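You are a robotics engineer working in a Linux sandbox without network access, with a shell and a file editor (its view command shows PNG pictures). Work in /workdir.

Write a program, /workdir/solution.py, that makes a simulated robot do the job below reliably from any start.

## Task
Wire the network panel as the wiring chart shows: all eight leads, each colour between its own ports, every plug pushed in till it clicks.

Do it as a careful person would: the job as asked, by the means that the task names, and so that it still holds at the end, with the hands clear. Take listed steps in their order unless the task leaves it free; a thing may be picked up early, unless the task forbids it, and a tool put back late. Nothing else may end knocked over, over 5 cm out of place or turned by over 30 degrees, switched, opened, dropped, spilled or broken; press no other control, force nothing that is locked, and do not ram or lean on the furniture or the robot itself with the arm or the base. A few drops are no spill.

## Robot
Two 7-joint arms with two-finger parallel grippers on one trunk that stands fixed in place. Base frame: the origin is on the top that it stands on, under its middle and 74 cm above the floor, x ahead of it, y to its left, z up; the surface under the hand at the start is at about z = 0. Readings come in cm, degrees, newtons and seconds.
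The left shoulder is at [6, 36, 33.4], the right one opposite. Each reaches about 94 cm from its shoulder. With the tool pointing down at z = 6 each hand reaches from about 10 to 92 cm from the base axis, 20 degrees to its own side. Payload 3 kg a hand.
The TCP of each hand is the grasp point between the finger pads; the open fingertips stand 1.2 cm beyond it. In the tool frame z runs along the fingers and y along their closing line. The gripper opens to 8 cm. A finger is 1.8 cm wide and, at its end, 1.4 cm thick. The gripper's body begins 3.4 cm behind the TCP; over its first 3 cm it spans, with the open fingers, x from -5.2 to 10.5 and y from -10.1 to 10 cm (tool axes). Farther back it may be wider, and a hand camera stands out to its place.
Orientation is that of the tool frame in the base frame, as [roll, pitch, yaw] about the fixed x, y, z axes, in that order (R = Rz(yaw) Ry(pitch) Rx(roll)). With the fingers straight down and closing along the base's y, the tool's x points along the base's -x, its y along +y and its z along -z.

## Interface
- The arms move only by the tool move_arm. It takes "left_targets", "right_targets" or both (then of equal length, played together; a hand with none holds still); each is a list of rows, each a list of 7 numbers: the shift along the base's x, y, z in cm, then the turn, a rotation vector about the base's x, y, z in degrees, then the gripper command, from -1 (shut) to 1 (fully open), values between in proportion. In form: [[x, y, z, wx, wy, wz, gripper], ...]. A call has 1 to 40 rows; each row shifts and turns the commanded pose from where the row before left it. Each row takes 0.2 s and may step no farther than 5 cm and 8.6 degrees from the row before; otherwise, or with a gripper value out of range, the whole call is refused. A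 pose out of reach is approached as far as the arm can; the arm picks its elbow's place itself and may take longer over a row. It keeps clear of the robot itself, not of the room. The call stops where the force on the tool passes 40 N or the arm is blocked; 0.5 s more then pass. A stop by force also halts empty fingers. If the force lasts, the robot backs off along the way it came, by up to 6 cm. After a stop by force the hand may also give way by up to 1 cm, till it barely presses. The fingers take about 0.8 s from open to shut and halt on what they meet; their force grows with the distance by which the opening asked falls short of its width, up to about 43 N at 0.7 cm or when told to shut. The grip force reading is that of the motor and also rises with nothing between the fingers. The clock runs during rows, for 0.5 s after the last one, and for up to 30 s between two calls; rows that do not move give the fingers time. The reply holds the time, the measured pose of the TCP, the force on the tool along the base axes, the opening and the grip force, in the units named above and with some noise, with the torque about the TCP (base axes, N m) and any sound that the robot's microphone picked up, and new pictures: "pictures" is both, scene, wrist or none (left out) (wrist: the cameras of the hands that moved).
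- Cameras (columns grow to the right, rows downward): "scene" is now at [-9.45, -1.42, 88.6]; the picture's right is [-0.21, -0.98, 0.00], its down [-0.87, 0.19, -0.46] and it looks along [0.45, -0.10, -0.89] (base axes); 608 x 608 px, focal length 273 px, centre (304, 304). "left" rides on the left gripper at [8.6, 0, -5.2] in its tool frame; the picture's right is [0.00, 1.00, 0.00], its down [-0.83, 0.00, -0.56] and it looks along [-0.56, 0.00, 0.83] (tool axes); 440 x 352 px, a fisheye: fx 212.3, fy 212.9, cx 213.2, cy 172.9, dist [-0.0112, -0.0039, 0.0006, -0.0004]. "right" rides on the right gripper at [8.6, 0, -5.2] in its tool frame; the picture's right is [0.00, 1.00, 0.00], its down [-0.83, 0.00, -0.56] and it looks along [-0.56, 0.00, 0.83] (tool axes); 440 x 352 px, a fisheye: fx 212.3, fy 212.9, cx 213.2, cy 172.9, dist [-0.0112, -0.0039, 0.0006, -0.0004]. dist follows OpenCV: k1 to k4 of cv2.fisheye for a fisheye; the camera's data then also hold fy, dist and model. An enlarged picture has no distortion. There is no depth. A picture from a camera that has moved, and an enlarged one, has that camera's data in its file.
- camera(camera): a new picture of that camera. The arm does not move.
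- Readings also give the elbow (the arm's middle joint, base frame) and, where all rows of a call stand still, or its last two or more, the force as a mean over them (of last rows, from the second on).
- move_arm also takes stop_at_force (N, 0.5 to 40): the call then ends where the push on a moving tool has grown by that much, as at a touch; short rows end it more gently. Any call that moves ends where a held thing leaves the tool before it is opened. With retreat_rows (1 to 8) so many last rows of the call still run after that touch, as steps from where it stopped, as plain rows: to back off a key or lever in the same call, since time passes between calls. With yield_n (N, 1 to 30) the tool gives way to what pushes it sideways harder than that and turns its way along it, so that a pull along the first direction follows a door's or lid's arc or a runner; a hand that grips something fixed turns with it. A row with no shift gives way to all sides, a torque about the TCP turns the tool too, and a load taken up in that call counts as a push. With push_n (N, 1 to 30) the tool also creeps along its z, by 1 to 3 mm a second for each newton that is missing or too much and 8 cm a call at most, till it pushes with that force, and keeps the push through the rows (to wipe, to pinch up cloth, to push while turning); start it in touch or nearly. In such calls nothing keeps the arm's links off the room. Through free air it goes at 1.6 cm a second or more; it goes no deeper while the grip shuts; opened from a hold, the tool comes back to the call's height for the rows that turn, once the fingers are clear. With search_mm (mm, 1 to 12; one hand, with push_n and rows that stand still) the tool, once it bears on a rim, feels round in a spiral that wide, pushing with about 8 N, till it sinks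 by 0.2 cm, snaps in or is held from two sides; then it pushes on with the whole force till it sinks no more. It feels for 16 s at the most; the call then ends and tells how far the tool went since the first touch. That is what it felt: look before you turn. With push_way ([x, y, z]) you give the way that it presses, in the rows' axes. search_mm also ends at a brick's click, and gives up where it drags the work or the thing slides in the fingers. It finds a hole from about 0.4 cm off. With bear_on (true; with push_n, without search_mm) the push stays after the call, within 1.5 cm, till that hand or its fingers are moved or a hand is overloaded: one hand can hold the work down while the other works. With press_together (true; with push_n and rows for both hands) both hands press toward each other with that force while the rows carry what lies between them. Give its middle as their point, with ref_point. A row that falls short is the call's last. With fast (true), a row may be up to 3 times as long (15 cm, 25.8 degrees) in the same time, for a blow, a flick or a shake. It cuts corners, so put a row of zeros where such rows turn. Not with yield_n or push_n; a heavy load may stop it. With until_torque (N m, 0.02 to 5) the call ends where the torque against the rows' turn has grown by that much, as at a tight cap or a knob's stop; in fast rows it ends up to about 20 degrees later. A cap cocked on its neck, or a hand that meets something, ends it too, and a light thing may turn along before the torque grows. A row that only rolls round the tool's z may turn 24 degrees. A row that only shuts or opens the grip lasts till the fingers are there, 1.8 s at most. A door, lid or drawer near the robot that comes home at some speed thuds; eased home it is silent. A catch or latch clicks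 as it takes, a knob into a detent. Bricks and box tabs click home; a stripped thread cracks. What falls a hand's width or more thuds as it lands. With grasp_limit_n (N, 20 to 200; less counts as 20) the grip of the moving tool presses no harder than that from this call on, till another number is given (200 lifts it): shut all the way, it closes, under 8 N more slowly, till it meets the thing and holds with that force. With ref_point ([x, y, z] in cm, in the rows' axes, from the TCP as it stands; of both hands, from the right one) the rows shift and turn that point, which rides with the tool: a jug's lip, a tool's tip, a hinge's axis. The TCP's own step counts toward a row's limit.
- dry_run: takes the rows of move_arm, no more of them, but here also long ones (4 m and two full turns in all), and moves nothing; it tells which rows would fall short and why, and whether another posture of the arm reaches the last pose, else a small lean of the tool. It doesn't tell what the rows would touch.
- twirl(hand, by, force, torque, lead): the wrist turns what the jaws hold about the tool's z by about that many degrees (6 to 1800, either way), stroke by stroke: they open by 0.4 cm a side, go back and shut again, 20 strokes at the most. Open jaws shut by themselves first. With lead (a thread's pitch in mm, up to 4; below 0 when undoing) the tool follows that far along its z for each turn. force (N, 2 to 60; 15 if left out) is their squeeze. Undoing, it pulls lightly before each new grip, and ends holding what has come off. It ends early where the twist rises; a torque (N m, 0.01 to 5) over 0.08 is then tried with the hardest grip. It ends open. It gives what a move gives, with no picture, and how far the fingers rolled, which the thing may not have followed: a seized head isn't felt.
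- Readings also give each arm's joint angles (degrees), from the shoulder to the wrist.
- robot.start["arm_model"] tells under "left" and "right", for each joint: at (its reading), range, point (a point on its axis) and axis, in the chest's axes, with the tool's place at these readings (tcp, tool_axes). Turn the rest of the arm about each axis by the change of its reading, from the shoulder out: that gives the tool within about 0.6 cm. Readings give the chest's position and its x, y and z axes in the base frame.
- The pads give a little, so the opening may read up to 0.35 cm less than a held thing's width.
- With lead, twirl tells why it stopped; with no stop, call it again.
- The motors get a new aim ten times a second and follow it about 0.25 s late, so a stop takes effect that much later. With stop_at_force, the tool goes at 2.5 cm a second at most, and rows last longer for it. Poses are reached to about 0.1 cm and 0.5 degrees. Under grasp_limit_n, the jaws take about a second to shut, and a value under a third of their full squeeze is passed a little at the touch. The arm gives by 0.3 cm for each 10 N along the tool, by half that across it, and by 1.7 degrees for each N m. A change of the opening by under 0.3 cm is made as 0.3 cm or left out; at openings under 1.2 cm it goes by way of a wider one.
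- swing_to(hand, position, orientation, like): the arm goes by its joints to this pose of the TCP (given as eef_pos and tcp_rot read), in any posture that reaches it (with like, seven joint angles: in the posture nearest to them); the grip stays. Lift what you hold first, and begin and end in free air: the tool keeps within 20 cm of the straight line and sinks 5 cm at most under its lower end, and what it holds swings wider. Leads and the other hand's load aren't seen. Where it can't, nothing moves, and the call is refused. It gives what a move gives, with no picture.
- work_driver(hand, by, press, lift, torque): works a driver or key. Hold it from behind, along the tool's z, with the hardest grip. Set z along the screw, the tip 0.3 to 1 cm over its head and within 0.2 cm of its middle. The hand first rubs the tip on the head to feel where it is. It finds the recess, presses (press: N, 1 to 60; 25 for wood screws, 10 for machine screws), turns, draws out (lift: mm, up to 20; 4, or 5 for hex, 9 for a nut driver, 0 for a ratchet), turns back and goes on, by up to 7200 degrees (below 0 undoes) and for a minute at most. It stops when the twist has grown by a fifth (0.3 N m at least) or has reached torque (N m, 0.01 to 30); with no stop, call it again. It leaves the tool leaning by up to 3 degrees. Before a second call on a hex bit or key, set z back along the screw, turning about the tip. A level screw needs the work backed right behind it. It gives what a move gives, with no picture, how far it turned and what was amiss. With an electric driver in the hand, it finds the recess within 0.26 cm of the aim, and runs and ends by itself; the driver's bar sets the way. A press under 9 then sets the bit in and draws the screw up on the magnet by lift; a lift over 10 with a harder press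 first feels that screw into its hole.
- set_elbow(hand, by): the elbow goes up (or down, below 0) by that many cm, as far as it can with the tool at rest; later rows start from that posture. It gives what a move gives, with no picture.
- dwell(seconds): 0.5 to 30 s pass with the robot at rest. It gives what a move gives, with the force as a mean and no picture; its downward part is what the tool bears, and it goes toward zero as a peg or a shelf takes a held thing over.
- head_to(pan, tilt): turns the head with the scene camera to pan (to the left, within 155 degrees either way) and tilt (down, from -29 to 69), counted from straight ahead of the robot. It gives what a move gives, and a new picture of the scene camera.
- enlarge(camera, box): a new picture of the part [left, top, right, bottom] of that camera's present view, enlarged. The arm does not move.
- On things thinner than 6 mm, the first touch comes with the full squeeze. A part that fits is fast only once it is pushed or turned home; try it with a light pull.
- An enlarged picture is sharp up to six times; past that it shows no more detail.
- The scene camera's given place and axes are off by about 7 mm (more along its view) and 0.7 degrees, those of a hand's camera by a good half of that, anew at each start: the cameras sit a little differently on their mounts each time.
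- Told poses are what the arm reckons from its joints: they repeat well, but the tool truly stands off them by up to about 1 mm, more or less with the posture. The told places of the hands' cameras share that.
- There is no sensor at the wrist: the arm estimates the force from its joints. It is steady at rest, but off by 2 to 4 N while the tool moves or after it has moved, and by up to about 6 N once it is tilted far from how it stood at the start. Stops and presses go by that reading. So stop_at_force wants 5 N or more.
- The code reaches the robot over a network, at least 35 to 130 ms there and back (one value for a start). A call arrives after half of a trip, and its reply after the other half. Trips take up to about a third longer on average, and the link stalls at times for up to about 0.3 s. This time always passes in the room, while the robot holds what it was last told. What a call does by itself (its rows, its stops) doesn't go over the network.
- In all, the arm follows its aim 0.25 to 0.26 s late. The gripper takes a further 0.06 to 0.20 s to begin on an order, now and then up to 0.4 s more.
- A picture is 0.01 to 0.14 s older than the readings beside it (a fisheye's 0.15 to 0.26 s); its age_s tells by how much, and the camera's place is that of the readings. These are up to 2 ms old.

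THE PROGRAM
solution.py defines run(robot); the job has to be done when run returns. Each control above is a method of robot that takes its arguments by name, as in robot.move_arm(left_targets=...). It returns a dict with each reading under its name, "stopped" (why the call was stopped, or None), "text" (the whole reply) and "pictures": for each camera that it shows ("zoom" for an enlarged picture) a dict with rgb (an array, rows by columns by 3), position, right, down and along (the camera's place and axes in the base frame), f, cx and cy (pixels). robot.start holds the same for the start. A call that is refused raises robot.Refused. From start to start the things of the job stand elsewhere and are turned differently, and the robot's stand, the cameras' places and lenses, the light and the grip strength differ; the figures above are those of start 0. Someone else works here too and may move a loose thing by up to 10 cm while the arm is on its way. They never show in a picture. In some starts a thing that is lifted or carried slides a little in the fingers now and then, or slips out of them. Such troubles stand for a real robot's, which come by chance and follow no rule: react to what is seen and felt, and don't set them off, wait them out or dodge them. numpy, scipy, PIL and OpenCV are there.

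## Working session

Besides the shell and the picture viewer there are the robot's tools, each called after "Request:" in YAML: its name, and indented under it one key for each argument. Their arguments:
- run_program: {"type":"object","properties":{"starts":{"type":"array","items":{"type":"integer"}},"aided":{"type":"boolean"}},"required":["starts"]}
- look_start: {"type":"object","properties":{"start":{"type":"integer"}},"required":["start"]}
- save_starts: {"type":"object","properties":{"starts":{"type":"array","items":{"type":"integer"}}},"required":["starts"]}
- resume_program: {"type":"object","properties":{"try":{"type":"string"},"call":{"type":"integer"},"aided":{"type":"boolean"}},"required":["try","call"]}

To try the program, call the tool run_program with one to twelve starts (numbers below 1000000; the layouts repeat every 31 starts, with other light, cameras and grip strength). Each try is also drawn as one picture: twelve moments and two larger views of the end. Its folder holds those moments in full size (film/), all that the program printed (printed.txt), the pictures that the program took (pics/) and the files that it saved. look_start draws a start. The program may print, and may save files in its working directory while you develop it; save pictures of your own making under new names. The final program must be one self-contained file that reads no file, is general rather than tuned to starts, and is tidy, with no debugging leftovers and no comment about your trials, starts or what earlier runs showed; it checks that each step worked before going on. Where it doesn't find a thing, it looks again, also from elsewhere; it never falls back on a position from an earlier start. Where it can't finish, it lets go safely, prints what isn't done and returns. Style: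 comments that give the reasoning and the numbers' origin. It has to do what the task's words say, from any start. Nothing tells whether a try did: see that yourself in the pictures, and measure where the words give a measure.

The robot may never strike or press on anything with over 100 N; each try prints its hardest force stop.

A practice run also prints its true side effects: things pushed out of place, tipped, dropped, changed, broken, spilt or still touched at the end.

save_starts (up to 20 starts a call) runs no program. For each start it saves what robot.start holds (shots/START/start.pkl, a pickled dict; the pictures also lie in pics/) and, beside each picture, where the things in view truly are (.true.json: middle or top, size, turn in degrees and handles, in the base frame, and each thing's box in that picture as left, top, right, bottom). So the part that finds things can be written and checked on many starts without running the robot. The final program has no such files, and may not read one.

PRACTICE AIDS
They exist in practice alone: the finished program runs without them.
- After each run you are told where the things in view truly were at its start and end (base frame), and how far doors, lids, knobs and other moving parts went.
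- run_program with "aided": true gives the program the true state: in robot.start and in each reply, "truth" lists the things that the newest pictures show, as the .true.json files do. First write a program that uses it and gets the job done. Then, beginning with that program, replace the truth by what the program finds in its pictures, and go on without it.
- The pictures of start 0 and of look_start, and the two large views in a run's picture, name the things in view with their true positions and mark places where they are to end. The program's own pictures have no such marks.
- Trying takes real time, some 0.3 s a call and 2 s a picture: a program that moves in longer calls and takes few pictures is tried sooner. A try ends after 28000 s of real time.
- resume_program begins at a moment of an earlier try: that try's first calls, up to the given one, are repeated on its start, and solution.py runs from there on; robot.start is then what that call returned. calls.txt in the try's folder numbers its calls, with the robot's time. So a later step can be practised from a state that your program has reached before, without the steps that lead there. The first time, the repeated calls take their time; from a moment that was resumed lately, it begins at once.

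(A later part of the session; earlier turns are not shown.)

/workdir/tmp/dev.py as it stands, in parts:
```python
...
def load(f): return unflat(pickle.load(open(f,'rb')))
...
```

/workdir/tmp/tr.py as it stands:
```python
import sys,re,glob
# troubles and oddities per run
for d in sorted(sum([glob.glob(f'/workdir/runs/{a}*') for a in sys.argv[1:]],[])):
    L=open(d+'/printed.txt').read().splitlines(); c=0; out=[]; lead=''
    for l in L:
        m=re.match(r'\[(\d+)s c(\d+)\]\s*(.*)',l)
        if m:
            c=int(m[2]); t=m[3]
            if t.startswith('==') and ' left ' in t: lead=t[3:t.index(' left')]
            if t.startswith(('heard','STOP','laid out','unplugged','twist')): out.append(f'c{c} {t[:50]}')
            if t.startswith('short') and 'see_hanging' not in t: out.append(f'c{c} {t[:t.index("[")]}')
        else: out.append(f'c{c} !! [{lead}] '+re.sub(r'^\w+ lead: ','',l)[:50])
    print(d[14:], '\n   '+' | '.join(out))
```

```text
[1149s c776] swing right [-58 -26  94 100  37  73 -62] [ 44   4   5 103   8  64 -44]
[1160s c784]  hang left [-1.6 -1.9  4.8] ax[-3.  5.] hd6 [(1, 0.78, 0.85, 0.03)] [0.78]
[1160s c785]  plan c0.9 hd92 roll20 gap10  
[1168s c789]   shut 0.0
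black lead: the fingers closed to 0.0 cm
[1176s c795]  holds {'right': ('power', False)}
[1186s c803]  hang left [-2.2 -4.6  4.5] ax[-4.  3.] hd3 [(1, 0.67, 0.84, 0.05)] [0.67]
[1186s c804]  plan c0.5 hd91 roll16 gap8  
[1194s c808]   shut 1.12
[1196s c810]   grip left [ 0.13  0.14 -2.02] 0.8
[1212s c821]  hang right [-0.8 -0.3 16.6] ax[-5. 30.] hd-2 [(1, 0.66, 0.83, 0.06)] [0.66]
[1212s c822]  plan c0.0 hd-90 roll0 gap13 rise1 
[1222s c827]   shut 1.11
[1225s c829]   grip right [ 0.37 -0.07 -2.05] 0.82
[1225s c830] joints stage right [-113   48  120] [37  7 14]
[1231s c831] joints port right [ 9 25 48] [ 26   3 -18]
[1231s c832]   grip right [ 0.35  0.02 -2.05] 0.79
[1231s c833]   port [-0.12 -0.19]
[1235s c835]    press 20  off [0.08 0.02] depth 0.91 [-0.1  0.2 -0. ] SNAP
[1246s c839] joints port left [16 68 59] [ -3 -20 -18]
[1246s c840]   grip left [ 0.29  0.09 -2.07] 0.81
[1246s c841]   port [-0.11  0.01]
[1250s c843]    press 20  off [0.01 0.05] depth 0.94 [ 0.3 -0.5  0.2] SNAP
[1264s c847] swing left [-128   49  117  138  -44   75  -76] [ -12  -20   -9  141   -4   58 -109]
[1264s c849]  panel [-0.03  0.02] 0.0 chart [23.7  1. ]
all eight leads are plugged in
[1264s c849] wall 3088 {'move_arm': 2280, 'enlarge': 394, 'swing_to': 49, 'dry_run': 108, 'dwell': 143, 'set_elbow': 47}

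start 171: the program ran to its end; ended at 891 s after 570 calls; force stops 0; side effects: none; picture: runs/043_start171/film.png
truly, at the start (base frame, cm): yellow network lead middle [29.8, 11.8, 0.2]; yellow network plug middle [17.4, 10.4, 0.7], turned -84.0 degrees; yellow network plug middle [42.0, 13.2, 0.7], turned -84.0 degrees; white usb lead middle [41.0, 17.0, 0.2]; white usb plug middle [28.8, 17.7, 0.5], turned -93.0 degrees; white usb plug middle [53.1, 16.3, 0.5], turned -93.0 degrees; black power lead middle [37.4, 25.1, 0.3]; black power plug middle [25.8, 29.2, 0.6], turned -110.0 degrees; black power plug middle [48.8, 20.9, 0.6], turned -110.0 degrees; black power lead middle [29.1, 29.1, 0.2]; black power plug middle [17.3, 25.7, 0.6], turned -74.0 degrees; black power plug middle [40.8, 32.3, 0.6], turned -74.0 degrees; blue network lead middle [31.4, -36.6, 0.3]; blue network plug middle [43.8, -37.2, 0.7], turned -93.0 degrees; green network lead middle [28.4, -42.4, 0.2]; green network plug middle [40.8, -42.5, 0.7], turned -91.0 degrees
truly, at the end (base frame, cm): yellow network lead middle [35.7, -3.5, 9.1]; yellow network plug middle [32.5, -10.7, 4.6], turned 96.0 degrees; yellow network plug middle [42.0, 3.6, 4.5], turned -82.0 degrees; white usb lead middle [29.4, -2.8, 10.7]; white usb plug middle [32.1, -7.4, 4.7], turned 95.0 degrees; white usb plug middle [31.1, 0.6, 4.7], turned -83.0 degrees; black power lead middle [36.5, -10.4, 8.3]; black power plug middle [33.0, -14.1, 4.8], turned 133.0 degrees; black power plug middle [43.8, -10.9, 4.7], turned -121.0 degrees; black power lead middle [38.2, -21.0, 7.9]; black power plug middle [34.6, -26.9, 4.8], turned 131.0 degrees; black power plug middle [44.3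, -14.4, 4.7], turned -61.0 degrees; blue network lead middle [38.1, -23.5, 7.4]; blue network plug middle [33.4, -17.5, 4.5], turned 98.0 degrees; blue network plug middle [46.2, -29.1, 4.5], turned -83.0 degrees; green network lead middle [32.4, -26.5, 10.7]
ll16 gap11  
[727s c461]   shut 1.08
[730s c463]   grip left [ 0.49  0.11 -1.89] 0.79
[747s c474]  hang right [-0.9 -0.8 16.5] ax[-8.  5.] hd30 [(1, 0.72, 0.78, 0.03)] [0.72]
[747s c475]  plan c0.2 hd-89 roll-12 gap10  
[753s c479]   shut 1.08
[756s c481]   grip right [ 0.57 -0.02 -2.01] 0.78
[756s c482] joints stage left [ -1 -21   6] [35 13 16]
[761s c483] joints port left [13 30 26] [22 -2  5]
[761s c484]   grip left [ 0.35 -0.01 -1.9 ] 0.75
[761s c485]   port [-0.03 -0.01]
[765s c487]    press 20  off [-0.01 -0.01] depth 0.93 [ 0.  -0.2  0.1] SNAP
[776s c491] joints port right [-28 -20   6] [23 25 10]
[776s c492]   grip right [ 0.55  0.02 -1.99] 0.8
[776s c493]   port [-0.02 -0.  ]
[780s c495]    press 20  off [-0.24 -0.01] depth 0.6 [ 0.2 -0.1  0.1] 
[782s c496]    press 28  off [-0.22 -0.02] depth 1.0 [ 0.3 -0.   0.1] SNAP
[790s c501]  panel [ 0.01 -0.01] 0.2 chart [ 21.6 -10.8]
[790s c501] == SUPPLY D left power 55
[790s c501] == DOORBELL POWER right power -55
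[801s c512]  gripped right power lean 0 skew -15 [ 37.6 -56.1   1.7] moved [ 0.3 -0.1] 1.05 [(0.85, 0.02)]
[801s c513] no reach <genexpr> {'right': [30.0, -53.0, 42.0]} 
[818s c523]  hang left [0.4 0.9 6.2] ax[-1.  2.] hd2 [(1, 0.59, 0.65, 0.05)] [0.59]
[818s c524]  plan c0.7 hd91 roll20 gap12  
[825s c528]   shut 1.08
[827s c530]   grip left [ 0.65  0.11 -2.01] 0.8
[845s c541]  hang right [-0.5 -0.1 16.3] ax[-2.  9.] hd-0 [(1, 0.71, 0.76, 0.03)] [0.71]
[845s c542]  plan c0.4 hd-106 roll-12 gap10  
[852s c546]   shut 1.08
[854s c548]   grip right [ 0.09 -0.03 -2.09] 0.77
[856s c549] elbow right [  7  18  45 118   1  34 -42] [ 31  14  20 118  14  35 -51] [-0.03  0.03  0.03] clock: 856.1
[856s c550] joints stage right [ -7 -21  12] [31 14 20]
[860s c551] joints port right [18 21 32] [11 13 -4]
[860s c552]   grip right [ 0.15 -0.04 -2.1 ] 0.83
[860s c553]   port [-0.07  0.03]
[864s c555]    press 20  off [-0.21  0.  ] depth 0.8 [ 0.1  0.2 -0.2] 
[867s c556]    press 28  off [-0.2 -0. ] depth 0.96 [ 0.1 -0.1 -0.1] SNAP
[876s c560] joints port left [ 6 48 46] [-11 -20 -10]
[876s c561]   grip left [ 0.39  0.1  -2.  ] 0.77
[876s c562]   port [-0.09 -0.08]
[880s c564]    press 20  off [0.11 0.02] depth 0.48 [ 0.1 -0.2  0. ] 
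[882s c565]    press 28  off [ 0.11 -0.02] depth 0.95 [-0.2 -0.1 -0. ] SNAP
[891s c570]  panel [ 0.   -0.01] 0.2 chart [ 21.6 -10.8]
all eight leads are plugged in
[891s c570] wall 2161 {'move_arm': 1677, 'enlarge': 279, 'dry_run': 46, 'dwell': 76, 'set_elbow': 35, 'swing_to': 6}

start 173: the program ran to its end; ended at 825 s after 532 calls; force stops 0; side effects: none; picture: runs/043_start173/film.png
truly, at the start (base frame, cm): yellow network lead middle [36.5, 22.4, 0.2]; yellow network plug middle [24.1, 21.8, 0.7], turned -88.0 degrees; yellow network plug middle [48.9, 22.9, 0.7], turned -88.0 degrees; white usb lead middle [36.4, 27.3, 0.2]; white usb plug middle [24.2, 26.7, 0.5], turned -87.0 degrees; white usb plug middle [48.5, 27.8, 0.5], turned -87.0 degrees; black power lead middle [30.1, 35.4, 0.2]; black power plug middle [41.8, 32.0, 0.6], turned -106.0 degrees; black power lead middle [45.0, 38.8, 0.2]; black power plug middle [32.8, 38.2, 0.6], turned -87.0 degrees; black power plug middle [57.2, 39.3, 0.6], turned -87.0 degrees; blue network lead middle [44.1, -25.8, 0.2]; blue network plug middle [31.8, -24.9, 0.7], turned -94.0 degrees; blue network plug middle [56.5, -26.6, 0.7], turned -94.0 degrees; green network lead middle [34.7, -31.0, 0.2]; green network plug middle [22.4, -29.3, 0.7], turned -98.0 degrees
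truly, at the end (base frame, cm): yellow network lead middle [30.0, 8.4, 9.0]; yellow network plug middle [26.0, 1.6, 4.5], turned 91.0 degrees; yellow network plug middle [37.0, 14.7, 4.5], turned -89.0 degrees; white usb lead middle [24.0, 9.5, 10.8]; white usb plug middle [26.0, 4.8, 4.7], turned 90.0 degrees; white usb plug middle [25.9, 12.9, 4.7], turned -88.0 degrees; black power lead middle [29.9, -8.4, 9.5]; black power plug middle [26.2, -14.8, 4.7], turned 126.0 degrees; black power plug middle [37.3, -3.6, 4.7], turned -162.0 degrees; black power lead middle [30.2, 0.8, 9.2]; black power plug middle [26.1, -1.9, 4.7], turned 105.0 degrees; black power plug middle [37.2, 0.1, 4.7], turned -127.0 degrees; blue network lead middle [30.3, -12.2, 8.8]; blue network plug middle [26.1, -5.3, 4.5], turned 91.0 degrees; blue network plug middle [37.5, -18.2, 4.5], turned -89.0 degrees; green network lead middle [24.0, -14.1, 10.7]
4 23.3 32.8] [-5.2  0.  -0. ] [ -0.  -0. -32.] [  6 -29  -2 142 -10  68 -83] [-112  -23  163   93   28   52  -60]
[688s c443]  hang right [-1.1  0.5 16.5] ax[-8.  8.] hd-8 [(1, 0.76, 0.78, 0.05)] [0.76]
[688s c444]  plan c0.2 hd-107 roll-12 gap9  
[695s c448]   shut 1.12
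[697s c450]   grip right [ 0.35 -0.01 -2.02] 0.84
[697s c451] joints stage left [ 12 -21 -22] [-79 -41 122]
[702s c452] joints port left [38 15 -5] [-30  -7  78]
[702s c453]   grip left [-0.01 -0.12 -1.97] 0.82
[702s c454]   port [0. 0.]
[706s c456]    press 20  off [-0.04 -0.  ] depth 0.96 [-0.  -0.   0.1] SNAP
[718s c460] joints port right [ -1 -20 -20] [-6 42 53]
[718s c461]   grip right [ 0.27 -0.03 -2.03] 0.77
[718s c462]   port [-0.14 -0.  ]
[721s c464]    press 20  off [ 0.02 -0.04] depth 0.94 [ 0.  -0.2  0.2] SNAP
[729s c469]  panel [-0.02 -0.01] -0.0 chart [31.   3.5]
[729s c469] == SUPPLY D left power 0
[729s c469] == DOORBELL POWER right power 0
[740s c477]  gripped right power lean 0 skew 0 [ 43.3 -40.9   1.6] moved [ 0.2 -0. ] 1.02 [(0.87, 0.0)]
[740s c478] no reach <genexpr> {'right': [36.0, -39.0, 42.0]} 
[756s c488]  hang left [0.1 0.8 6.4] ax[-5. -0.] hd-16 [(1, 0.62, 0.83, 0.08)] [0.62]
[756s c489]  plan c0.3 hd90 roll16 gap13  
[763s c493]   shut 1.09
[765s c495]   grip left [ 0.55 -0.04 -2.02] 0.75
[781s c503]   text: right hand out of reach, approached as far as the arm can: row 7 (row 7: the arm would meet the other arm; short by 0.6 cm and 4.0 degrees)
[781s c503] short see_hanging right [51.4 23.3 32.8] [-5.3  0.   0. ] [ -0.   0. -33.] [  6 -29  -2 142 -10  68 -82] [-110  -24  160   93   30   52  -60]
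[783s c506]  hang right [-0.6 -0.1 16.1] ax[-2.  9.] hd19 [(1, 0.73, 0.73, 0.06)] [0.73]
[783s c507]  plan c0.5 hd-124 roll-16 gap9  
[790s c511]   shut 1.12
[792s c513]   grip right [ 0.21  0.03 -1.91] 0.82
[792s c514] joints stage right [ 12 -21 -22] [-80 -40 123]
[798s c515] joints port right [40  2 11] [-17  19  44]
[798s c516]   grip right [ 0.15  0.   -1.86] 0.83
[798s c517]   port [-0.16  0.02]
[802s c519]    press 20  off [-0.02 -0.03] depth 0.93 [ 0.5 -0.7 -0.2] SNAP
[814s c523] joints port left [35 31 12] [-56 -23  33]
[814s c524]   grip left [ 0.37 -0.08 -2.03] 0.82
[814s c525]   port [-0.05  0.02]
[817s c527]    press 20  off [-0.07  0.  ] depth 0.94 [-0.3  0.1 -0. ] SNAP
[825s c532]  panel [0.01 0.  ] -0.0 chart [31.   3.5]
all eight leads are plugged in
[825s c532] wall 2047 {'move_arm': 1603, 'enlarge': 281, 'dry_run': 36, 'dwell': 64, 'set_elbow': 20}
```

```bash
cd /workdir; python tmp/tr.py 043 | cut -c1-220; cat tmp/lg.py | head -20
```

```text
043_start156 
   c393 !! [SUPPLY C] the plug sits badly in the fingers | c461 !! [MODEM POWER] the plug sits badly in the fingers | c589 !! [SUPPLY D] all eight leads are plugged in
043_start157 
   c557 !! [SUPPLY D] all eight leads are plugged in
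043_start159 
   c450 !! [MODEM POWER] the plug sits badly in the fingers | c511 !! [SUPPLY D] it does not lie where it seemed to | c527 STOP stopped in row 12 (right hand): the force on  | c527 short grip_lying right  | c584 !! [SUPP
043_start161 
   c52 !! [THERMOSTAT USB] the plug sits badly in the fingers | c445 !! [MODEM POWER] it does not lie where it seemed to | c581 !! [SUPPLY D] all eight leads are plugged in
043_start163 
   c489 laid out | c553 !! [SUPPLY D] all eight leads are plugged in
043_start164 
   c539 !! [SUPPLY D] all eight leads are plugged in
043_start166 
   c542 !! [SUPPLY D] all eight leads are plugged in
043_start169 
   c17 short calibrate right  | c19 short calibrate right  | c21 short calibrate right  | c23 short calibrate right  | c77 !! [THERMOSTAT USB] the plug sits badly in the fingers | c182 short park left  | c183 short park 
043_start171 
   c267 !! [ROUTER LAN 1] the plug could only be gripped askew | c570 !! [SUPPLY D] all eight leads are plugged in
043_start173 
   c532 !! [SUPPLY D] all eight leads are plugged in
import sys,re
L=open(f'/workdir/runs/{sys.argv[1]}/printed.txt').read().splitlines(); a,b=int(sys.argv[2]),int(sys.argv[3]); c=0; out=[]; cur=''
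for l in L:
    m=re.match(r'\[(\d+)s c(\d+)\]\s*(.*)',l)
    if m: c=int(m[2]); t=m[3]
    else: t='!! '+re.sub(r'^\w+ lead: ','',l)[:70]
    if not a<=c<=b or t.startswith(('swing','holds','STOP','calib','joints')) or t.strip()=='text:': continue
    t=re.sub(r'\s+',' ',t).replace('[ ','[').replace(' ]',']').replace('left','L').replace('right','R')
    if t.startswith('=='): t='\n'+f'{m[1]}s '+t if ' L ' in t else t
    elif t.startswith('hang'): t=f'c{c} '+re.sub(r' \[[^\[]*\]$','',t)
    elif t.startswith('press'):
        k=re.match(r'press (\d+) (search)? ?off (\[.*?\]) depth (\S+) \[(\S+) (\S+) (\S+)\] ?(SNAP)?',t); t=f"p{k[1]}{'s' if k[2] else ''} d{k[4]} t{float(k[6]):.0f}{' SNAP'+k[3] if k[8] else ''}"
    elif t.startswith('shut'): continue
    elif t.startswith('text'): t=f'c{c} '+re.sub(r'.*?\(row \d+: ','',t)[:60]
    elif t.startswith('short'): t=t[:t.index(']')+1] if len(sys.argv)<5 else t
    elif t.startswith('gripped'): t=f'c{c} '+re.sub(r'moved.*?\] ','',t)
    elif t.startswith('grip'): t=re.sub(r'grip (\w) \[(\S+) \S+ (\S+)\]',r'g\1(\2,\3)',t)
    elif t.startswith('!!') or t.startswith('heard'): t=f'c{c} '+t
    out.append(t)
print(' | '.join(out))
```

```bash
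cd /workdir; python tmp/lg.py 043_start169 0 760 | cut -c1-2600; echo; grep -n "STOP" runs/043_start169/printed.txt | cut -c1-220; grep -n -A3 "^ *527\b\|^527" runs/043_start159/calls.txt | cut -c1-700 | head
```

```text
c17 joint 2, 4 at its end (1 is at the shoulder); short by 0.5 c | short calibrate R [28.7 -27.8 16.7] | c19 the arm would meet the robot's body; short by 0.5 cm and 7.0 | short calibrate R [34.9 -26.7 14.3] | c21 joint 2, 4 at its end (1 is at the shoulder); short by 0.7 c | short calibrate R [28.8 -17.3 20.7] | c23 the arm would meet the robot's body; short by 2.6 cm and 6.0 | short calibrate R [36.2 -8.7 14.3] | chart [23.8 0.9 -3.2] -3.4 -0.4 | 
42s == THERMOSTAT USB L usb 0 | == ROUTER USB R usb 0 | c36 gripped L usb lean 0 skew 0 [30.5 10.2 1.6] 1.51 [(0.98, 0.23)] | c47 hang R [0.3 -0.3 16.] ax[-1. 2.] hd-93 [(6, 0.85, 0.87, 0.04)] | plan c0.5 hd-93 roll-16 gap13  | gR(0.13,-2.02) 0.82 | c65 hang L [-0.6 -0.1 6.3] ax[-2. -8.] hd-96 [(6, 0.82, 0.84, 0.05)] | plan c0.1 hd86 roll-12 gap10  | gL(0.83,-2.3) 0.81 | elbow L [55 -29 -47 154 -1 42 -78] [38 -23 -30 154 12 43 -88] [0.02 -0.04 -0.] clock: 112.2 | elbow R [24 11 25 122 15 34 -53] [24 11 25 122 15 34 -53] [0.01 -0.02 0.02] clock: 113.0 | gL(1.19,-2.35) 0.82 | c77 !! the plug sits badly in the fingers | c92 hang L [-1.4 -0.6 5.6] ax[2. -11.] hd-88 [(6, 0.79, 0.85, 0.08)] | plan c0.2 hd95 roll-16 gap11  | gL(-0.23,-1.95) 0.84 | elbow L [53 -28 -46 154 0 43 -80] [35 -22 -26 153 14 44 -90] [-0.03 -0.05 0.01] clock: 149.3 | gL(0.05,-2.04) 0.81 | port [-0.04 0.07] | p20 d0.93 t-1 SNAP[0.06 0.04] | gR(0.17,-2.04) 0.85 | port [-0.04 -0.16] | p20 d0.92 t-0 SNAP[0.04 -0.02] | panel [-0.04 -0.01] 0.0 chart [24. 0.9] | 
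181s == ROUTER LAN 2 L lan 0 | == LOCK HUB LAN R lan 0 | 
181s == LOCK HUB LAN L lan 0 | == ROUTER LAN 2 R lan 0 | c127 gripped R lan lean 0 skew 0 [45.9 -46.2 1.5] 1.41 [(0.95, 0.0)] | no reach <genexpr> {'R': [38.0, -47.0, 42.0]}  | c138 hang L [-0.3 -0.4 6.2] ax[-2. -3.] hd-83 [(6, 0.63, 0.85, 0.06)] | plan c0.6 hd96 roll20 gap13  | gL(-0.05,-1.95) 0.83 | c156 hang R [-0.4 -0.1 16.6] ax[-2. 10.] hd-82 [(6, 0.65, 0.86, 0.05)] | plan c0.4 hd-85 roll16 gap11  | gR(0.33,-1.91) 0.84 | gR(0.41,-1.93) 0.86 | port [-0.08 -0.09] | p20 d0.86 t-0 | p28 d1.29 t0 SNAP[-0. -0.] | gL(0.17,-1.91) 0.86 | port [-0.15 0.07] | p20 d1.29 t0 SNAP[-0.01 0.] | c182 the arm would meet the other arm; short by 1.2 cm and 0.0 de | short park L [46. 52. 32.] | c183 the arm would meet the other arm; short by 2.5 cm and 0.0 de | short park L [27.7 -33.6 30.] | panel [-0.03 -0.03] 0.0 chart [23.7 0.9] | 
284s == MODEM LAN L lan 0 | == ROUTER WAN R lan 0 | c194 gripped L lan lean 0 skew 0 [42.4 7. 1.5] 1.43 [(0.97, 0.0)] | c204 hang R [1.3 -0.1 16.3] ax[1. 3.] hd-83 [(6, 0.73, 0.87, 0.03)] | plan c0.7 hd-82 roll-20 gap13  | gR(0.37,-1.98) 0.86 | c229 hang L [-0.2 -0. 6.4] ax[-0. -11.] hd-104 [(6, 0.65, 0.86, 0.13), (6, 0.62, 0.86, 0.06)] | plan c0.5 hd80 roll-16 gap10  | gL(0.21,-2.) 0.84 | elbow L [60 -32 -53 154 -8 43 -73] [36 -23 -27 154 14 44 -90] [0. -0. 0.03] clock: 357.0 | elbow R [23 11 26 122 15 34 -54] [23 11 26 122 15 34 -54] [-0.03 0.03 0.03] clock: 357.9 | gR(0.35,-1.99) 0.88 | port [-0.02 -0.15] | p20 d1.17 t-0 SNAP[-0.04 -0.01] | gL(0.49,-2.) 0.86 | port [-0.05 0.05] | p20 d1.18 t-0 SNAP[-0. 0.04] | panel [0. 0.02] 0.0 chart [23.8 1.] | 
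390s == ROUTER LAN 1 L lan 0 | == DOORBELL LAN R lan 0 | c267 gripped R None lean 0 skew 0 [41.7 -41.3 1.2] 0.26 [(1.0, 0.0), (0.99, 0.0)] | laid out | c281 gripped R lan lean 0 skew 0 [50.3 -57.1 1.5] 1.41 [(0.95, 0.07)] | c298 hang L [-0.3 -0.1 6.4] ax[-17. -13.] hd-76 [(6, 0.61, 0.8, 0.16), (6, 0.68, 0.87, 0.06)] | plan c0.4 hd99 roll8 gap13  | gL(0.59,-2.13) 0.79 | c316 hang R [-2.6 0.3 16.4] ax[3. 8.] hd-130 [(6, 0.63, 0.87, 0.06)] | plan c0.8 hd-132 roll20 gap9  | c322 joint 5, 6 at its end (1 is at the shoulder); short by 0.4 c | short take_hanging R [45. 11.3 25.8] | short take_hanging L [45. 25.3 25.8] | c322 !! a hand fell short of its aim | elbow R [18 36 42 90 161 -33 -201] [18 36 42 90 161 -33 -201] [0. 0. -0.01] clock: 496.9 | no reach <genexpr> {'L': [24.0, -20.0, 11.0], 'R': [26.0, -35.0, 16.0]}  | no reach <genexpr> {'R': [34.0, -34.0, 11.0], 'L': [35.0, -19.0, 16.0]}  | c329 joint 5, 6 at its end (1 is at the shoulder); short by 4.2 c | short next_step L [24.3 -20.3 10.6] | short next_step R [26.2 -35.1 16.2] | c329 !! a hand fell short of its aim | elbow R [7 33 50 98 165 -32 -206] [7 33 50 98 165 -32 -206] [-0.01 0.04 -0.02] clock: 500.3 | no reach <genexpr> {'L': [24.0, -20.0, 11.0], 'R': [26.0, -35.0, 16.0]}  | no reach <genexpr> {'R': [34.0, -34.0, 11.0], 'L': [35.0, -19.0, 16.0]}  | c336 joint 5, 6 at its end (1 is at the shoulder); short by 2.1 c | short next_step L [24.3 -20.3 10.6] | short next_step R [26.2 -35.1 16.2] | c336 !! a hand fell short of its aim | elbow R [0 33 55 103 165 -32 -206] [0 33 55 103 165 -32 -206] [0.02 0. -0.01] clock: 503.7 | no reach <genexpr> {'L': [24.0, -20.0, 11.0], 'R': [26.0, -35.0, 16.0]}  | no reach <genexpr> {'R': [34.0, -34.0, 11.0], 'L': [35.0, -19.0, 16.0]}  | c343 joint 5, 6 at its end (1 is at the shoulder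); short by 3.0 c | short next_step L [24.3 -20.3 10.6] | short next_step R [26.2 -35.1 16.2] | c343 !! a hand fell short of its aim | c347 joint 5, 6 at its end (1 is at the shoulder); short by 1.4 c | short hand_over L [42.8 20.4 10.8] | short hand_over R [42.8 11.2 27.6] | no reach <genexpr> {'R': [42.0, 6.0, 42.0]}  | c352 joint 5, 6 at its end (1 is at the shoulder); short by 0.7 c | short lift R [41.6 6.2 42.] | c354 joint 5, 6 at its end (1 is at the shoulder); short by 2.6 c | short lay_out R [40. -43.6 30.8] | c354 !! a hand fell short of its aim | no reach <genexpr> {'R': [41.0, 4.0, 42.0]}  | c359 joint 5, 6 at its end (1 is at the shoulder); short by 0.6 c | short lift R [41.4 3.7 42.] | c361 joint 5, 6, 7 at its end (1 is at the shoulder); short by 2. | short lay_out R [40. 
558s == ROUTER LAN 1 L lan 0 | == DOORBELL LAN R lan 0 | short grip_lying L [39.6 -7.6 4.2] | c411 !! stopped in row 5 (L hand): the force on the tool passed its limit a | c415 !! no part of the lead lies where it can be gripped | short grip_lying L [41. -8. 1.2] | c428 gripped L None lean 0 skew 0 [41. -8. 2.] 0.53 [(0.88, 0.47), (0.67, 0.71)] | laid out | c442 gripped L None lean 0 skew 0 [53.9 31. 1.4] 1.69 [(0.96, 0.02)] | short lift L [53.9 31. 42.] | c444 !! stopped in row 8 (L hand): the held thing L the tool; the comman | c457 gripped L None lean 0 skew 0 [53. 32.9 1.4] 1.69 [(0.98, 0.0)] | laid out | c472 gripped L lan across lean 0 skew 0 [54. 33.9 1.4] 1.23 [(0.99, 0.03)] | c484 hang R [-0.8 5.2 16.9] ax[-16. 20.] hd-42 [(6, 0.7, 0.86, 0.04)] | twist 60 > 15 cost 5.1 | c494 hang R [2.6 4.1 17.1] ax[3. 26.] hd-87 [(6, 0.67, 0.83, 0.06)] | plan c0.3 hd-82 roll-16 gap14  | gR(0.39,-1.75) 0.87 | c512 hang L [0.2 0.3 7.3] ax[-3. -26.] hd-67 [(6, 0.56, 0.85, 0.06)] | plan c0.1 hd108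 roll-0 gap12  | gL(0.33,-2.03) 0.83 | elbow L [47 -30 -36 155 3 45 -78] [18 -24 -7 154 22 48 -93] [-0. 0.01 0.] clock: 751.2 | gL(0.51,-2.05) 0.86 | port [-0.15 0.03] | p20 d0.88 t-0 | p28 d1.29 t-1 SNAP[0.02 0.02] | gR(0.53,-1.75) 0.88 | port [-0.1 -0.13] | p20 d0.91 t-0 | p28 d1.33 t-0 SNAP[-0.07 0.01] | panel [0.02 -0.03] 0.0 chart [23.8 0.9] | 
794s == SUPPLY B L power 0 | == ROUTER POWER R power 0 | c550 gripped L power lean 0 skew 0 [55. 15. 1.5] 1.06 [(0.83, 0.0)] | c560 hang R [-0.4 -0.9 16.3] ax[-3. 0.] hd8 [(1, 0.75, 0.85, 0.07)] | plan c0.4 hd-126 roll-16 gap11  | gR(0.27,-1.86) 0.82 | c578 hang L [-0.6 0. 6.5] ax[-6. -7.] hd-3 [(1, 0.73, 0.83, 0.05)] | plan c0.3 hd126 roll12 gap8  | gL(0.47,-2.) 0.8 | elbow L [58 -30 -50 154 -5 43 -75] [16 -20 -7 153 24 46 -97] [0.01 -0.02 -0.02] clock: 861.2 | gR(0.23,-1.87) 0.82 | port [-0.04 -0.15] | p20 d0.56 t-0 | p28 d0.94 t-0 SNAP[-0.01 0.01] | gL(0.55,-2.02) 0.81 | port [-0.1 0.06] | p20 d0.94 t-0 SNAP[-0.18 0.03] | panel [-0. 0.03] 0.0 chart [23.7 1.] | 
896s == SUPPLY C L power 0 | == LOCK HUB POWER R power 0 | 
896s == LOCK HUB POWER L power 0 | == SUPPLY C R power 0 | c614 gripped L power lean 0 skew 0 [37.6 22.3 1.4] 1.06 [(0.91, 0.0)] | no reach <genexpr> {'L': [30.0, 21.0, 42.0]}  | c625 hang R [0.6 -0.6 16.3] ax[-1. 1.] hd1 [(1, 0.75, 0.8, 0.05)] | plan c0.4 hd-126 roll-16 gap11  | gR(0.27,-1.93) 0.79 | c643 hang L [-1.4 -0.1 6.7] ax[-7. -8.] hd17 [(1, 0.7, 0.81, 0.06)] | plan c0.3 hd125 roll12 gap8  | gL(0.35,-2.05) 0.75 | elbow L [56 -29 -48 154 -3 42 -77] [41 -24 -32 154 11 43 -87] [-0.02 0.05 -0.03] clock: 962.7 | gR(0.13,-1.88) 0.8 | port [-0. -0.22] | p20 d0.54 t-0 | p28 d0.96 t0 SNAP[0.05 -0.01] | gL(0.67,-2.11) 0.72 | port [-0.17 0.04] | p20 d0.95 t-1 SNAP[-0.24 0.02] | panel [-0.01 -0.02] 0.0 chart [23.7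 0.9] | 
998s == MODEM POWER L power 0 | == SUPPLY A R power 0 | c685 gripped R power lean 0 skew -15 [46.3 -55.8 1.4] 1.05 [(0.93, 0.0)] | c695 hang L [-0.2 0.4 6.4] ax[-2. -3.] hd-8 [(1, 0.75, 0.82, 0.08)] | plan c0.4 hd126 roll16 gap11  | gL(0.47,-2.15) 0.78 | c713 hang R [-0.9 0.4 16.4] ax[-8. 7.] hd12 [(1, 0.72, 0.84, 0.05)] | plan c0.2 hd-107 roll-12 gap9  | gR(0.33,-1.77) 0.82 | gL(0.19,-2.09) 0.8 | port [-0.07 0.03] | p20 d0.91 t0 SNAP[0.26 -0.] | gR(0.31,-1.78) 0.78 | port [0.01 -0.15] | p20 d0.84 t-0 SNAP[-0.13 0.01] | panel [0. 0.01] 0.0 chart [23.8 1.] | 
1098s == SUPPLY D L power 0 | == DOORBELL POWER R power 0 | c750 gripped R power lean 0 skew -30 [37.6 -53. 1.5] 1.06 [(0.92, 0.0)] | no reach <genexpr> {'R': [30.0, -50.0, 42.0]} 

200:[566s c411] STOP stopped in row 5 (left hand): the force on the tool passed its limit at 40 N (the readings are from after the 
207:[585s c427] STOP stopped in row 12 (left hand): the force on the tool changed by as much as was asked; the commanded pose now l
213:[620s c444] STOP stopped in row 8 (left hand): the held thing left the tool; the commanded pose is now the measured one
527:527 837.5 s move_arm
528-528 837.6 s dry_run
529-529 841.6 s move_arm
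530-530 847.0 s move_arm
```

```bash
cd /workdir; awk '/ c316\]/{f=1} / c445\]/{f=0} f' runs/043_start169/printed.txt | cut -c1-210 | grep -v "no reach <genexpr>" | head -80; sed -n 345,400p runs/043_start169/calls.txt | awk '{printf "%s:%s ", $1,$4}'
```

```text
[485s c316]  hang right [-2.6  0.3 16.4] ax[3. 8.] hd-130 [(6, 0.63, 0.87, 0.06)] [0.3, 0.32, 0.46, 0.63, 0.62, 0.63]
[485s c317]  plan c0.8 hd-132 roll20 gap9  
[493s c321]   shut 1.45
[494s c322]   text: right hand out of reach, approached as far as the arm can: row 6 (row 6: joint 5, 6 at its end (1 is at the shoulder); short by 0.4 cm and 2.0 degrees)
[494s c322] short take_hanging right [45.  11.3 25.8] [-0.6  2.3 -3. ] [11. -5. -9.] [ 24 -26  -7 141 -12  68 -68] [  18   36   42   90  161  -33 -201]
[494s c322] short take_hanging left [45.  25.3 25.8] [0.1 2.2 9.8] [28.  0. -0.] [ 24 -26  -7 141 -12  68 -68] [  18   36   42   90  161  -33 -201]
blue lead: a hand fell short of its aim
[496s c325]  holds {'left': ('lan', True), 'right': ('lan', True)}
[497s c326] elbow right [  18   36   42   90  161  -33 -201] [  18   36   42   90  161  -33 -201] [ 0.    0.   -0.01] clock: 496.9
[497s c328] joints stage left [ 24 -26  -7] [18 36 42]
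[498s c329]   text: right hand out of reach, approached as far as the arm can: row 2 (row 2: joint 5, 6 at its end (1 is at the shoulder); short by 4.2 cm and 4.0 degrees)
[498s c329] short next_step left [ 24.3 -20.3  10.6] [17.2 39.8 23. ] [ 28. -30.  90.] [ 29 -27  -2 145  -4  64 -62] [   7   33   50   98  165  -32 -206]
[498s c329] short next_step right [ 26.2 -35.1  16.2] [16.7 44.5  6.8] [  8. -42.  -8.] [ 29 -27  -2 145  -4  64 -62] [   7   33   50   98  165  -32 -206]
blue lead: a hand fell short of its aim
[499s c332]  holds {'left': ('lan', True), 'right': ('lan', True)}
[500s c333] elbow right [   7   33   50   98  165  -32 -206] [   7   33   50   98  165  -32 -206] [-0.01  0.04 -0.02] clock: 500.3
[500s c335] joints stage left [ 29 -27  -2] [ 7 33 50]
[501s c336]   text: right hand out of reach, approached as far as the arm can: row 1 (row 1: joint 5, 6 at its end (1 is at the shoulder); short by 2.1 cm and 3.0 degrees)
[501s c336] short next_step left [ 24.3 -20.3  10.6] [15.7 36.2 22.1] [ 26. -28.  90.] [ 31 -26   0 146  -1  61 -59] [   0   33   55  103  165  -32 -206]
[501s c336] short next_step right [ 26.2 -35.1  16.2] [15.9 42.5  6.9] [  8. -41.  -8.] [ 31 -26   0 146  -1  61 -59] [   0   33   55  103  165  -32 -206]
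blue lead: a hand fell short of its aim
[503s c339]  holds {'left': ('lan', True), 'right': ('lan', True)}
[504s c340] elbow right [   0   33   55  103  165  -32 -206] [   0   33   55  103  165  -32 -206] [ 0.02  0.   -0.01] clock: 503.7
[504s c342] joints stage left [ 31 -26   0] [ 0 33 55]
[505s c343]   text: right hand out of reach, approached as far as the arm can: row 1 (row 1: joint 5, 6 at its end (1 is at the shoulder); short by 3.0 cm and 3.0 degrees)
[505s c343] short next_step left [ 24.3 -20.3  10.6] [14.2 33.  21.2] [ 25. -26.  90.] [ 33 -25   2 146   2  58 -56] [  -3   33   58  104  165  -33 -207]
[505s c343] short next_step right [ 26.2 -35.1  16.2] [15.6 41.4  6.9] [  8. -39.  -8.] [ 33 -25   2 146   2  58 -56] [  -3   33   58  104  165  -33 -207]
blue lead: a hand fell short of its aim
[506s c346]  holds {'left': ('lan', True), 'right': ('lan', True)}
[507s c347]   text: right hand out of reach, approached as far as the arm can: row 2 (row 2: joint 5, 6 at its end (1 is at the shoulder); short by 1.4 cm and 5.0 degrees)
[507s c347] short hand_over left [42.8 20.4 10.8] [-2.8 -4.3 19.3] [33.  0.  0.] [ 32 -27  -4 152   6  52 -65] [  -4   31   59  105  165  -33 -206]
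[507s c347] short hand_over right [42.8 11.2 27.6] [-1.3 -5.1 -3.5] [38. -2. -8.] [ 32 -27  -4 152   6  52 -65] [  -4   31   59  105  165  -33 -206]
[515s c352]   text: right hand out of reach, approached as far as the arm can: row 3 (row 3: joint 5, 6 at its end (1 is at the shoulder); short by 0.7 cm and 0.0 degrees)
[515s c352] short lift right [41.6  6.2 42. ] [ -0.   -0.  -17.7] [19. -2. -0.] [  12  -23  -32  141  -14   60 -101] [  -5   31   60  105  165  -33 -206]
[516s c354]   text: right hand out of reach, approached as far as the arm can: row 3 (row 3: joint 5, 6 at its end (1 is at the shoulder); short by 2.6 cm and 8.0 degrees)
[516s c354] short lay_out right [ 40.  -43.6  30.8] [ 1.4 47.4 -5.6] [ 30.  11. -52.] [  12  -23  -32  141  -14   60 -101] [ -13   30   66  109  165  -33 -207]
blue lead: a hand fell short of its aim
[518s c357]  holds {'right': ('lan', True)}
[519s c359]   text: right hand out of reach, approached as far as the arm can: row 3 (row 3: joint 5, 6 at its end (1 is at the shoulder); short by 0.6 cm and 0.0 degrees)
[519s c359] short lift right [41.4  3.7 42. ] [  0.   -0.  -16.5] [19. -2. -0.] [  12  -23  -32  141  -14   60 -101] [ -13   30   66  109  165  -33 -207]
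[520s c361]   text: right hand out of reach, approached as far as the arm can: row 3 (row 3: joint 5, 6, 7 at its end (1 is at the shoulder); short by 2.5 cm and 7.0 degrees)
[520s c361] short lay_out right [ 40.  -43.6  30.8] [ 1.3 44.9 -4.6] [ 31.   8. -44.] [  12  -23  -32  141  -14   60 -101] [ -22   29   73  113  165  -33 -208]
blue lead: a hand fell short of its aim
[522s c364]  holds {'right': ('lan', True)}
[523s c366]   text: right hand out of reach, approached as far as the arm can: row 3 (row 3: joint 5, 6, 7 at its end (1 is at the shoulder); short by 0.6 cm and 0.0 degrees)
[523s c366] short lift right [41.3  1.3 42. ] [ -0.    0.  -15.6] [19. -3. -0.] [  12  -23  -32  141  -14   60 -101] [ -22   29   73  113  165  -33 -208]
[524s c368]   text: right hand out of reach, approached as far as the arm can: row 3 (row 3: joint 5, 6, 7 at its end (1 is at the shoulder); short by 2.2 cm and 8.0 degrees)
[524s c368] short lay_out right [ 40.  -43.6  30.8] [ 1.2 42.5 -3.6] [ 32.  10. -53.] [  12  -23  -32  141  -14   60 -101] [ -32   28   80  116  165  -33 -210]
blue lead: a hand fell short of its aim
[526s c371]  holds {'right': ('lan', True)}
[527s c373]   text: right hand out of reach, approached as far as the arm can: row 3 (row 3: joint 5, 6, 7 at its end (1 is at the shoulder); short by 0.6 cm and 0.0 degrees)
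[527s c373] short lift right [41.2 -1.1 42. ] [ -0.    0.  -14.6] [20. -3.  0.] [  12  -23  -32  141  -14   60 -101] [ -32   28   80  116  165  -33 -210]
[528s c375]   text: right hand out of reach, approached as far as the arm can: row 3 (row 3: joint 5, 6, 7 at its end (1 is at the shoulder); short by 2.3 cm and 7.0 degrees)
[528s c375] short lay_out right [ 40.  -43.6  30.8] [ 1.  40.5 -2.9] [ 33.   6. -40.] [  12  -23  -32  141  -14   60 -101] [ -40   29   87  120  163  -33 -210]
blue lead: a hand fell short of its aim
[530s c378]  holds {'right': ('lan', True)}
[531s c380]   text: right hand out of reach, approached as far as the arm can: row 4 (row 4: joint 5, 6, 7 at its end (1 is at the shoulder); short by 1.6 cm and 1.0 degrees)
[531s c380] short lift right [41.  -3.1 42. ] [ -0.    0.  -13.4] [21. -5. -0.] [  12  -23  -32  141  -14   60 -101] [ -41   29   89  120  164  -32 -209]
[532s c382]   text: right hand out of reach, approached as far as the arm can: row 2 (row 2: joint 5, 6, 7 at its end (1 is at the shoulder); short by 0.8 cm and 0.0 degrees)
[532s c382] short lay_out right [ 40.  -43.6  30.8] [ 0.8 39.2 -2. ] [ 33.   5. -40.] [  12  -23  -32  141  -14   60 -101] [ -46   29   92  121  163  -33 -210]
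blue lead: a hand fell short of its aim
[534s c385]  holds {'right': ('lan', True)}
[535s c387]   text: right hand out of reach, approached as far as the arm can: row 4 (row 4: joint 5, 6, 7 at its end (1 is at the shoulder); short by 1.9 cm and 1.0 degrees)
[535s c387] short lift right [40.8 -4.4 42. ] [ -0.1   0.1 -12.5] [21. -6.  0.] [  12  -23  -32  141  -14   60 -101] [ -48   29   94  122  163  -33 -209]
[536s c389]   text: right hand out of reach, approached as far as the arm can: row 2 (row 2: joint 5, 6, 7 at its end (1 is at the shoulder); short by 0.8 cm and 1.0 degrees)
[536s c389] short lay_out right [ 40.  -43.6  30.8] [ 0.5 38.  -1.1] [ 34.   7. -48.] [  12  -23  -32  141  -14   60 -101] [ -52   30   98  124  163  -32 -210]
blue lead: a hand fell short of its aim
[538s c392]  holds {'right': ('lan', True)}
[539s c394]   text: right hand out of reach, approached as far as the arm can: row 4 (row 4: joint 5, 6, 7 at its end (1 is at the shoulder); short by 1.8 cm and 1.0 degrees)
[539s c394] short lift right [40.6 -5.6 42. ] [ -0.1   0.  -11.5] [22. -7.  1.] [  12  -23  -32  141  -14   60 -101] [ -54   29  100  124  163  -33 -209]
[540s c396]   text: right hand out of reach, approached as far as the arm can: row 2 (row 2: joint 5, 6, 7 at its end (1 is at the shoulder); short by 0.8 cm and 1.0 degrees)
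[540s c396] short lay_out right [ 40.  -43.6  30.8] [ 0.4 36.7 -0.1] [ 36.   5. -44.] [  12  -23  -32  141  -14   60 -101] [ -58   30  103  125  162  -33 -209]
blue lead: a hand fell short of its aim
[542s c399]  holds {'right': ('lan', True)}
[558s c405]  panel [0.   0.02] 0.0 chart [23.8  1. ]
[558s c405] == ROUTER LAN 1 left lan 0
[558s c405] == DOORBELL LAN right lan 0
[566s c411] STOP stopped in row 5 (left hand): the force on the tool passed its limit at 40 N (the readings are from after the 
[566s c411]   text: 
[566s c411] short grip_lying left [39.6 -7.6  4.2] [-0.   0.   0.4] [-0.  0.  0.] [  61   30   -8  126   10   25 -165] [ -55  -23   31  141   14   59 -122]
345:dwell 346:enlarge 347:move_arm 348:move_arm 349:move_arm 350:move_arm 351:dry_run 352:move_arm 353:move_arm 354:enlarge 355:dwell 356:enlarge 357:dry_run 358:move_arm 359:move_arm 360:enlarge 361:dwell 362:enlarge 363:dry_run 364:move_arm 365:move_arm 366:enlarge 367:dwell 368:enlarge 369:dry_run 370:move_arm 371:move_arm 372:enlarge 373:dwell 374:enlarge 375:dry_run 376:move_arm 377:move_arm 378:enlarge 379:dwell 380:enlarge 381:dry_run 382:move_arm 383:move_arm 384:enlarge 385:dwell 386:enlarge 387:dry_run 388:move_arm 389:move_arm 390:enlarge 391:dwell 392:enlarge 393:move_arm 394:move_arm 395:move_arm 396:move_arm 397:enlarge 398:enlarge 399:enlarge 400:enlarge 
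```

```bash
cd /workdir; python - <<'E'
import pickle,glob
f=sorted(glob.glob('shots/*/start.pkl'))[0]
s=pickle.load(open(f,'rb'))
m=s['arm_model']['right']
print(m.keys() if isinstance(m,dict) else type(m))
for k,v in m.items(): print(k,v)
E
awk '/ c511\]/{f=1} / c538\]/{f=0} f' runs/043_start159/printed.txt | cut -c1-330; ls runs/043_start159 | head -20; cat src/x7.py; sed -n 60,134p src/x9.py | cut -c1-200
```

```text
dict_keys(['at', 'range', 'point', 'axis', 'slides', 'tcp', 'tool_axes'])
at [6.08, -24.45, 5.0, 140.67, 2.26, 63.86, 9.59]
range [[-164.0, 164.0], [-99.0, 99.0], [-164.0, 164.0], [6.0, 174.0], [-164.0, 164.0], [-33.0, 179.0], [-209.0, 119.0]]
point [[6.0, -36.0, 0.0], [6.0, -36.0, 0.0], [-7.01, -37.38, 28.77], [0.36, -35.88, 32.17], [37.85, -29.19, 22.56], [37.85, -29.19, 22.56], [46.5, -27.73, 11.84]]
axis [[0.0, 0.0, 1.0], [-0.1059, 0.9944, 0.0], [-0.4116, -0.0438, 0.9103], [-0.1844, 0.9822, -0.0361], [0.884, 0.1497, -0.4428], [-0.1673, 0.9859, -0.0007], [-0.0024, -0.0011, -1.0]]
slides [False, False, False, False, False, False, False]
tcp [46.47, -27.75, 1.84]
tool_axes [[-1.0, -0.0007, 0.0024], [-0.0007, 1.0, -0.0011], [-0.0024, -0.0011, -1.0]]
[815s c511]  panel [-0.01 -0.01] -0.0 chart [23.5 -4. ]
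[815s c511] == SUPPLY D left power 0
[815s c511] == DOORBELL POWER right power 0
black lead: it does not lie where it seemed to
[826s c520]  holds {}
[836s c527] STOP stopped in row 12 (right hand): the force on the tool passed its limit at 40 N (the readings are from after th
[836s c527]   text: 
[836s c527] short grip_lying right [ 31.3 -41.5   1.6] [ 0.1 -0.1 -0.1] [-0.  0.  0.] [ -18  -19   -3  141   -1   58 -111] [-45  18  27 160 -25  31  13]
[838s c528]  gripped right power lean -25 skew 0 [ 31.4 -41.5   1.5] moved [0.1 0. ] 1.04 [(0.8, 0.0)]
calls.txt
film
film.png
log.pkl
pics
printed.txt
solution.py


def run(robot):
    robot.start['pictures'] = {c: robot.camera(camera=c)['pictures'][c] for c in ('left', 'right', 'scene')}
    j = Wiring(robot); rig = j.rig
    try:
        rig.grip('right', 0); j.holds['right'] = Hold('lan', 1.41, level=0)
        now = rig.pose('right'); P(now.p, rig.width('right'))
        rig.move({'left': [Pose([45, 10, 35], tool_frame(90, 20)), rig.aimed_at('left', now.p + [-8, 0, 15], 42, tool_frame(90, 40))]})
        def show(tag):
            t = rig.pose('right'); rig.look('left', t.p * [1, 1, 0.4], 20); P(tag, t.p.round(1))
        j.lift('right'); show('lifted'); top = rig.aim['right']
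        rig.call('dwell', seconds=1); show('waited')
        rig.move({'right': [top.shifted(4.4 * UP), top] * 2}); show('shaken')
        rig.move({'right': [top.shifted(14 * UP)]}); show('higher')
        rig.move({'right': [top]}); show('back')
    except Exception: traceback.print_exc(file=sys.stdout)
    pickle.dump(flat(dict(log=LOG, state={})), open('log.pkl', 'wb'))
    f = getattr(Wiring, name)
    def g(self, *a, **k):
        r = f(self, *a, **k); after(self, r, *a); return r
    setattr(Wiring, name, g)
wrapm('calibrate', lambda s, r, h, _: P('calib', h, r, s.rig.camera_error[h].round(2), s.panel[h].p.round(2) if r else '', s.rig.gains[h].round(2), s.rig.reply[h+'_joint angles']))
wrapm('survey', lambda s, r: P('chart', s.panel['left'].inward(s.chart.p).round(1), round(heading_of(s.panel['left'].R[:,0]),1), round(heading_of(s.chart.R[:,0]),1)))
wrapm('choose_seat', lambda s, r, h, p: P('==', p, h, *r))
def sp(s, r, v, kind, *a): LOG[-1].setdefault('spots', []).append((kind, r))
wrapm('spots', sp)
wrapm('grip_lying', lambda s, r, t, k, h, l, sk: P(' gripped', h, s.holds[h].kind, 'lean', l, 'skew', sk, s.rig.pose(h).p.round(1), 'moved', (s.rig.pose(h).p - t.p)[:2].round(1), s.rig.width(h), [(rou
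_locate = locate_plugs
def locate_plugs(sights, middle):
    r = _locate(sights, middle); LOG[-1]['located'] = r; return r
_see = Wiring.see_hanging
def see_hanging(self, h):
    n = len(LOG)
    try:
        r = _see(self, h); LOG[-1]['cord'] = r[1]; LOG[-1]['plug'] = r[0]; LOG[-1]['want'] = self.seats[h][0]; d = descr(r[0].shifted(-self.stage)); return r
    except Trouble: d = 'none'; raise
    finally: P(' hang', h, d, [tuple(round(x, 2) for x in (len(e['fits']), *max(e['fits'], key=lambda f: f[3] + f[4])[3:])) for e in LOG[n:] if e['fits']], [round(f[3], 2) for f in LOG[-1]['fits']])
Wiring.see_hanging = see_hanging
def bt(s, r, h, plug, cord, twist):
    if r != twist: P(' twist', twist, '>', r, f"cost {plan_grips(h, s.seats[h][0], plug, cord, s.rig.aim[OTHER[h]])[0][0]:.1f}")
wrapm('best_swing', bt)
def cg(s, r, h, plug, cord):
    rise, path, hold = r; t = path[-1]; c = plan_grips(h, s.seats[h][0], plug, cord, s.rig.aim[OTHER[h]])[0][0]
    P(' plan', f"c{c:.1f} hd{heading_of(camera_side(t)):.0f} roll{np.degrees(np.arcsin(t.R[:,1] @ plug.R[:,2])):.0f} gap{gap_between(t, s.rig.aim[OTHER[h]].shifted(rise * UP)):.0f}", f"rise{rise:.0f}"
wrapm('choose_grip', cg)
def J(s): return ' '.join(str(np.round(s.rig.reply[h + '_joint angles'][:3]).astype(int)) for h in HANDS)
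wrapm('first_to_plug', lambda s, r: P('joints stage', r, J(s)))
_plug_in = Wiring.plug_in
def plug_in(self, h): P('joints port', h, J(self)); _plug_in(self, h)
Wiring.plug_in = plug_in
_aim = Wiring.aim_at_port
def aim_at_port(self, h):
    p = self.panel[h]; _aim(self, h); P('  port', p.inward(self.panel[h].p)[:2].round(2) if LOG[-1]['name'] != 'scene' else 'unseen')
Wiring.aim_at_port = aim_at_port
def insp(s, r):
    p = s.bare[1]; q = s.panel['left']; P(' panel', p.inward(q.p)[:2].round(2), round(turn_between(p.R, q.R)[2], 1), 'chart', p.inward(s.chart.p)[:2].round(1))
wrapm('inspect', insp)
_held = fit_held
def fit_held(sight, guess):
    r = _held(sight, guess); LOG[-1]['fits'].append((sight.kind, guess, *r, 0, 0))
    P('  grip', LOG[-1]['name'], (LOG[-1]['tool'].inverse() @ r[0]).inward([0,0,0]).round(2), round(r[1], 2)); return r
wrapm('lay_out', lambda s, r, h: P(' laid out'))
wrapm('unplug', lambda s, r, h: P(' unplugged'))
_grip = Rig.grip
def grip(self, hand, opening):
    me = sys._getframe(1).f_code.co_name == 'take_hanging' and opening == 0
    if me and EXTRA: self.look(hand, (self.pose(hand) @ GRIP).outward([0,0,-1.1]), 5)
    w = _grip(self, hand, opening)
    if me: P('  shut', w)
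    return w
Rig.grip = grip
_recover = Wiring.recover
def recover(self, t):
    self.rig.look('scene', [35, 5, 5], 45); _recover(self, t); P(' holds', {h: (x.kind, x.fit_to_plug) for h, x in self.holds.items()})
Wiring.recover = recover
def save():
    j = JOB[0]; st = {k: v for k, v in j.__dict__.items() if k in ('panel', 'chart', 'stage', 'table')}
    st.update(camera_error=j.rig.camera_error, gains=j.rig.gains)
    pickle.dump(flat(dict(log=LOG, state=st)), open('log.pkl', 'wb'))
_init = Wiring.__init__
def init(self, robot): JOB.append(self); _init(self, robot); self.rig.n = 0
Wiring.__init__ = init
EXTRA = True
MOST_SECONDS = 1500
_run = run
def run(robot):
    t = time.time()
    try: _run(robot)
    except Exception: traceback.print_exc(file=sys.stdout)
    finally:
        j = JOB[0]; P('wall', round(time.time() - t), j.rig.spent)
        save()
```

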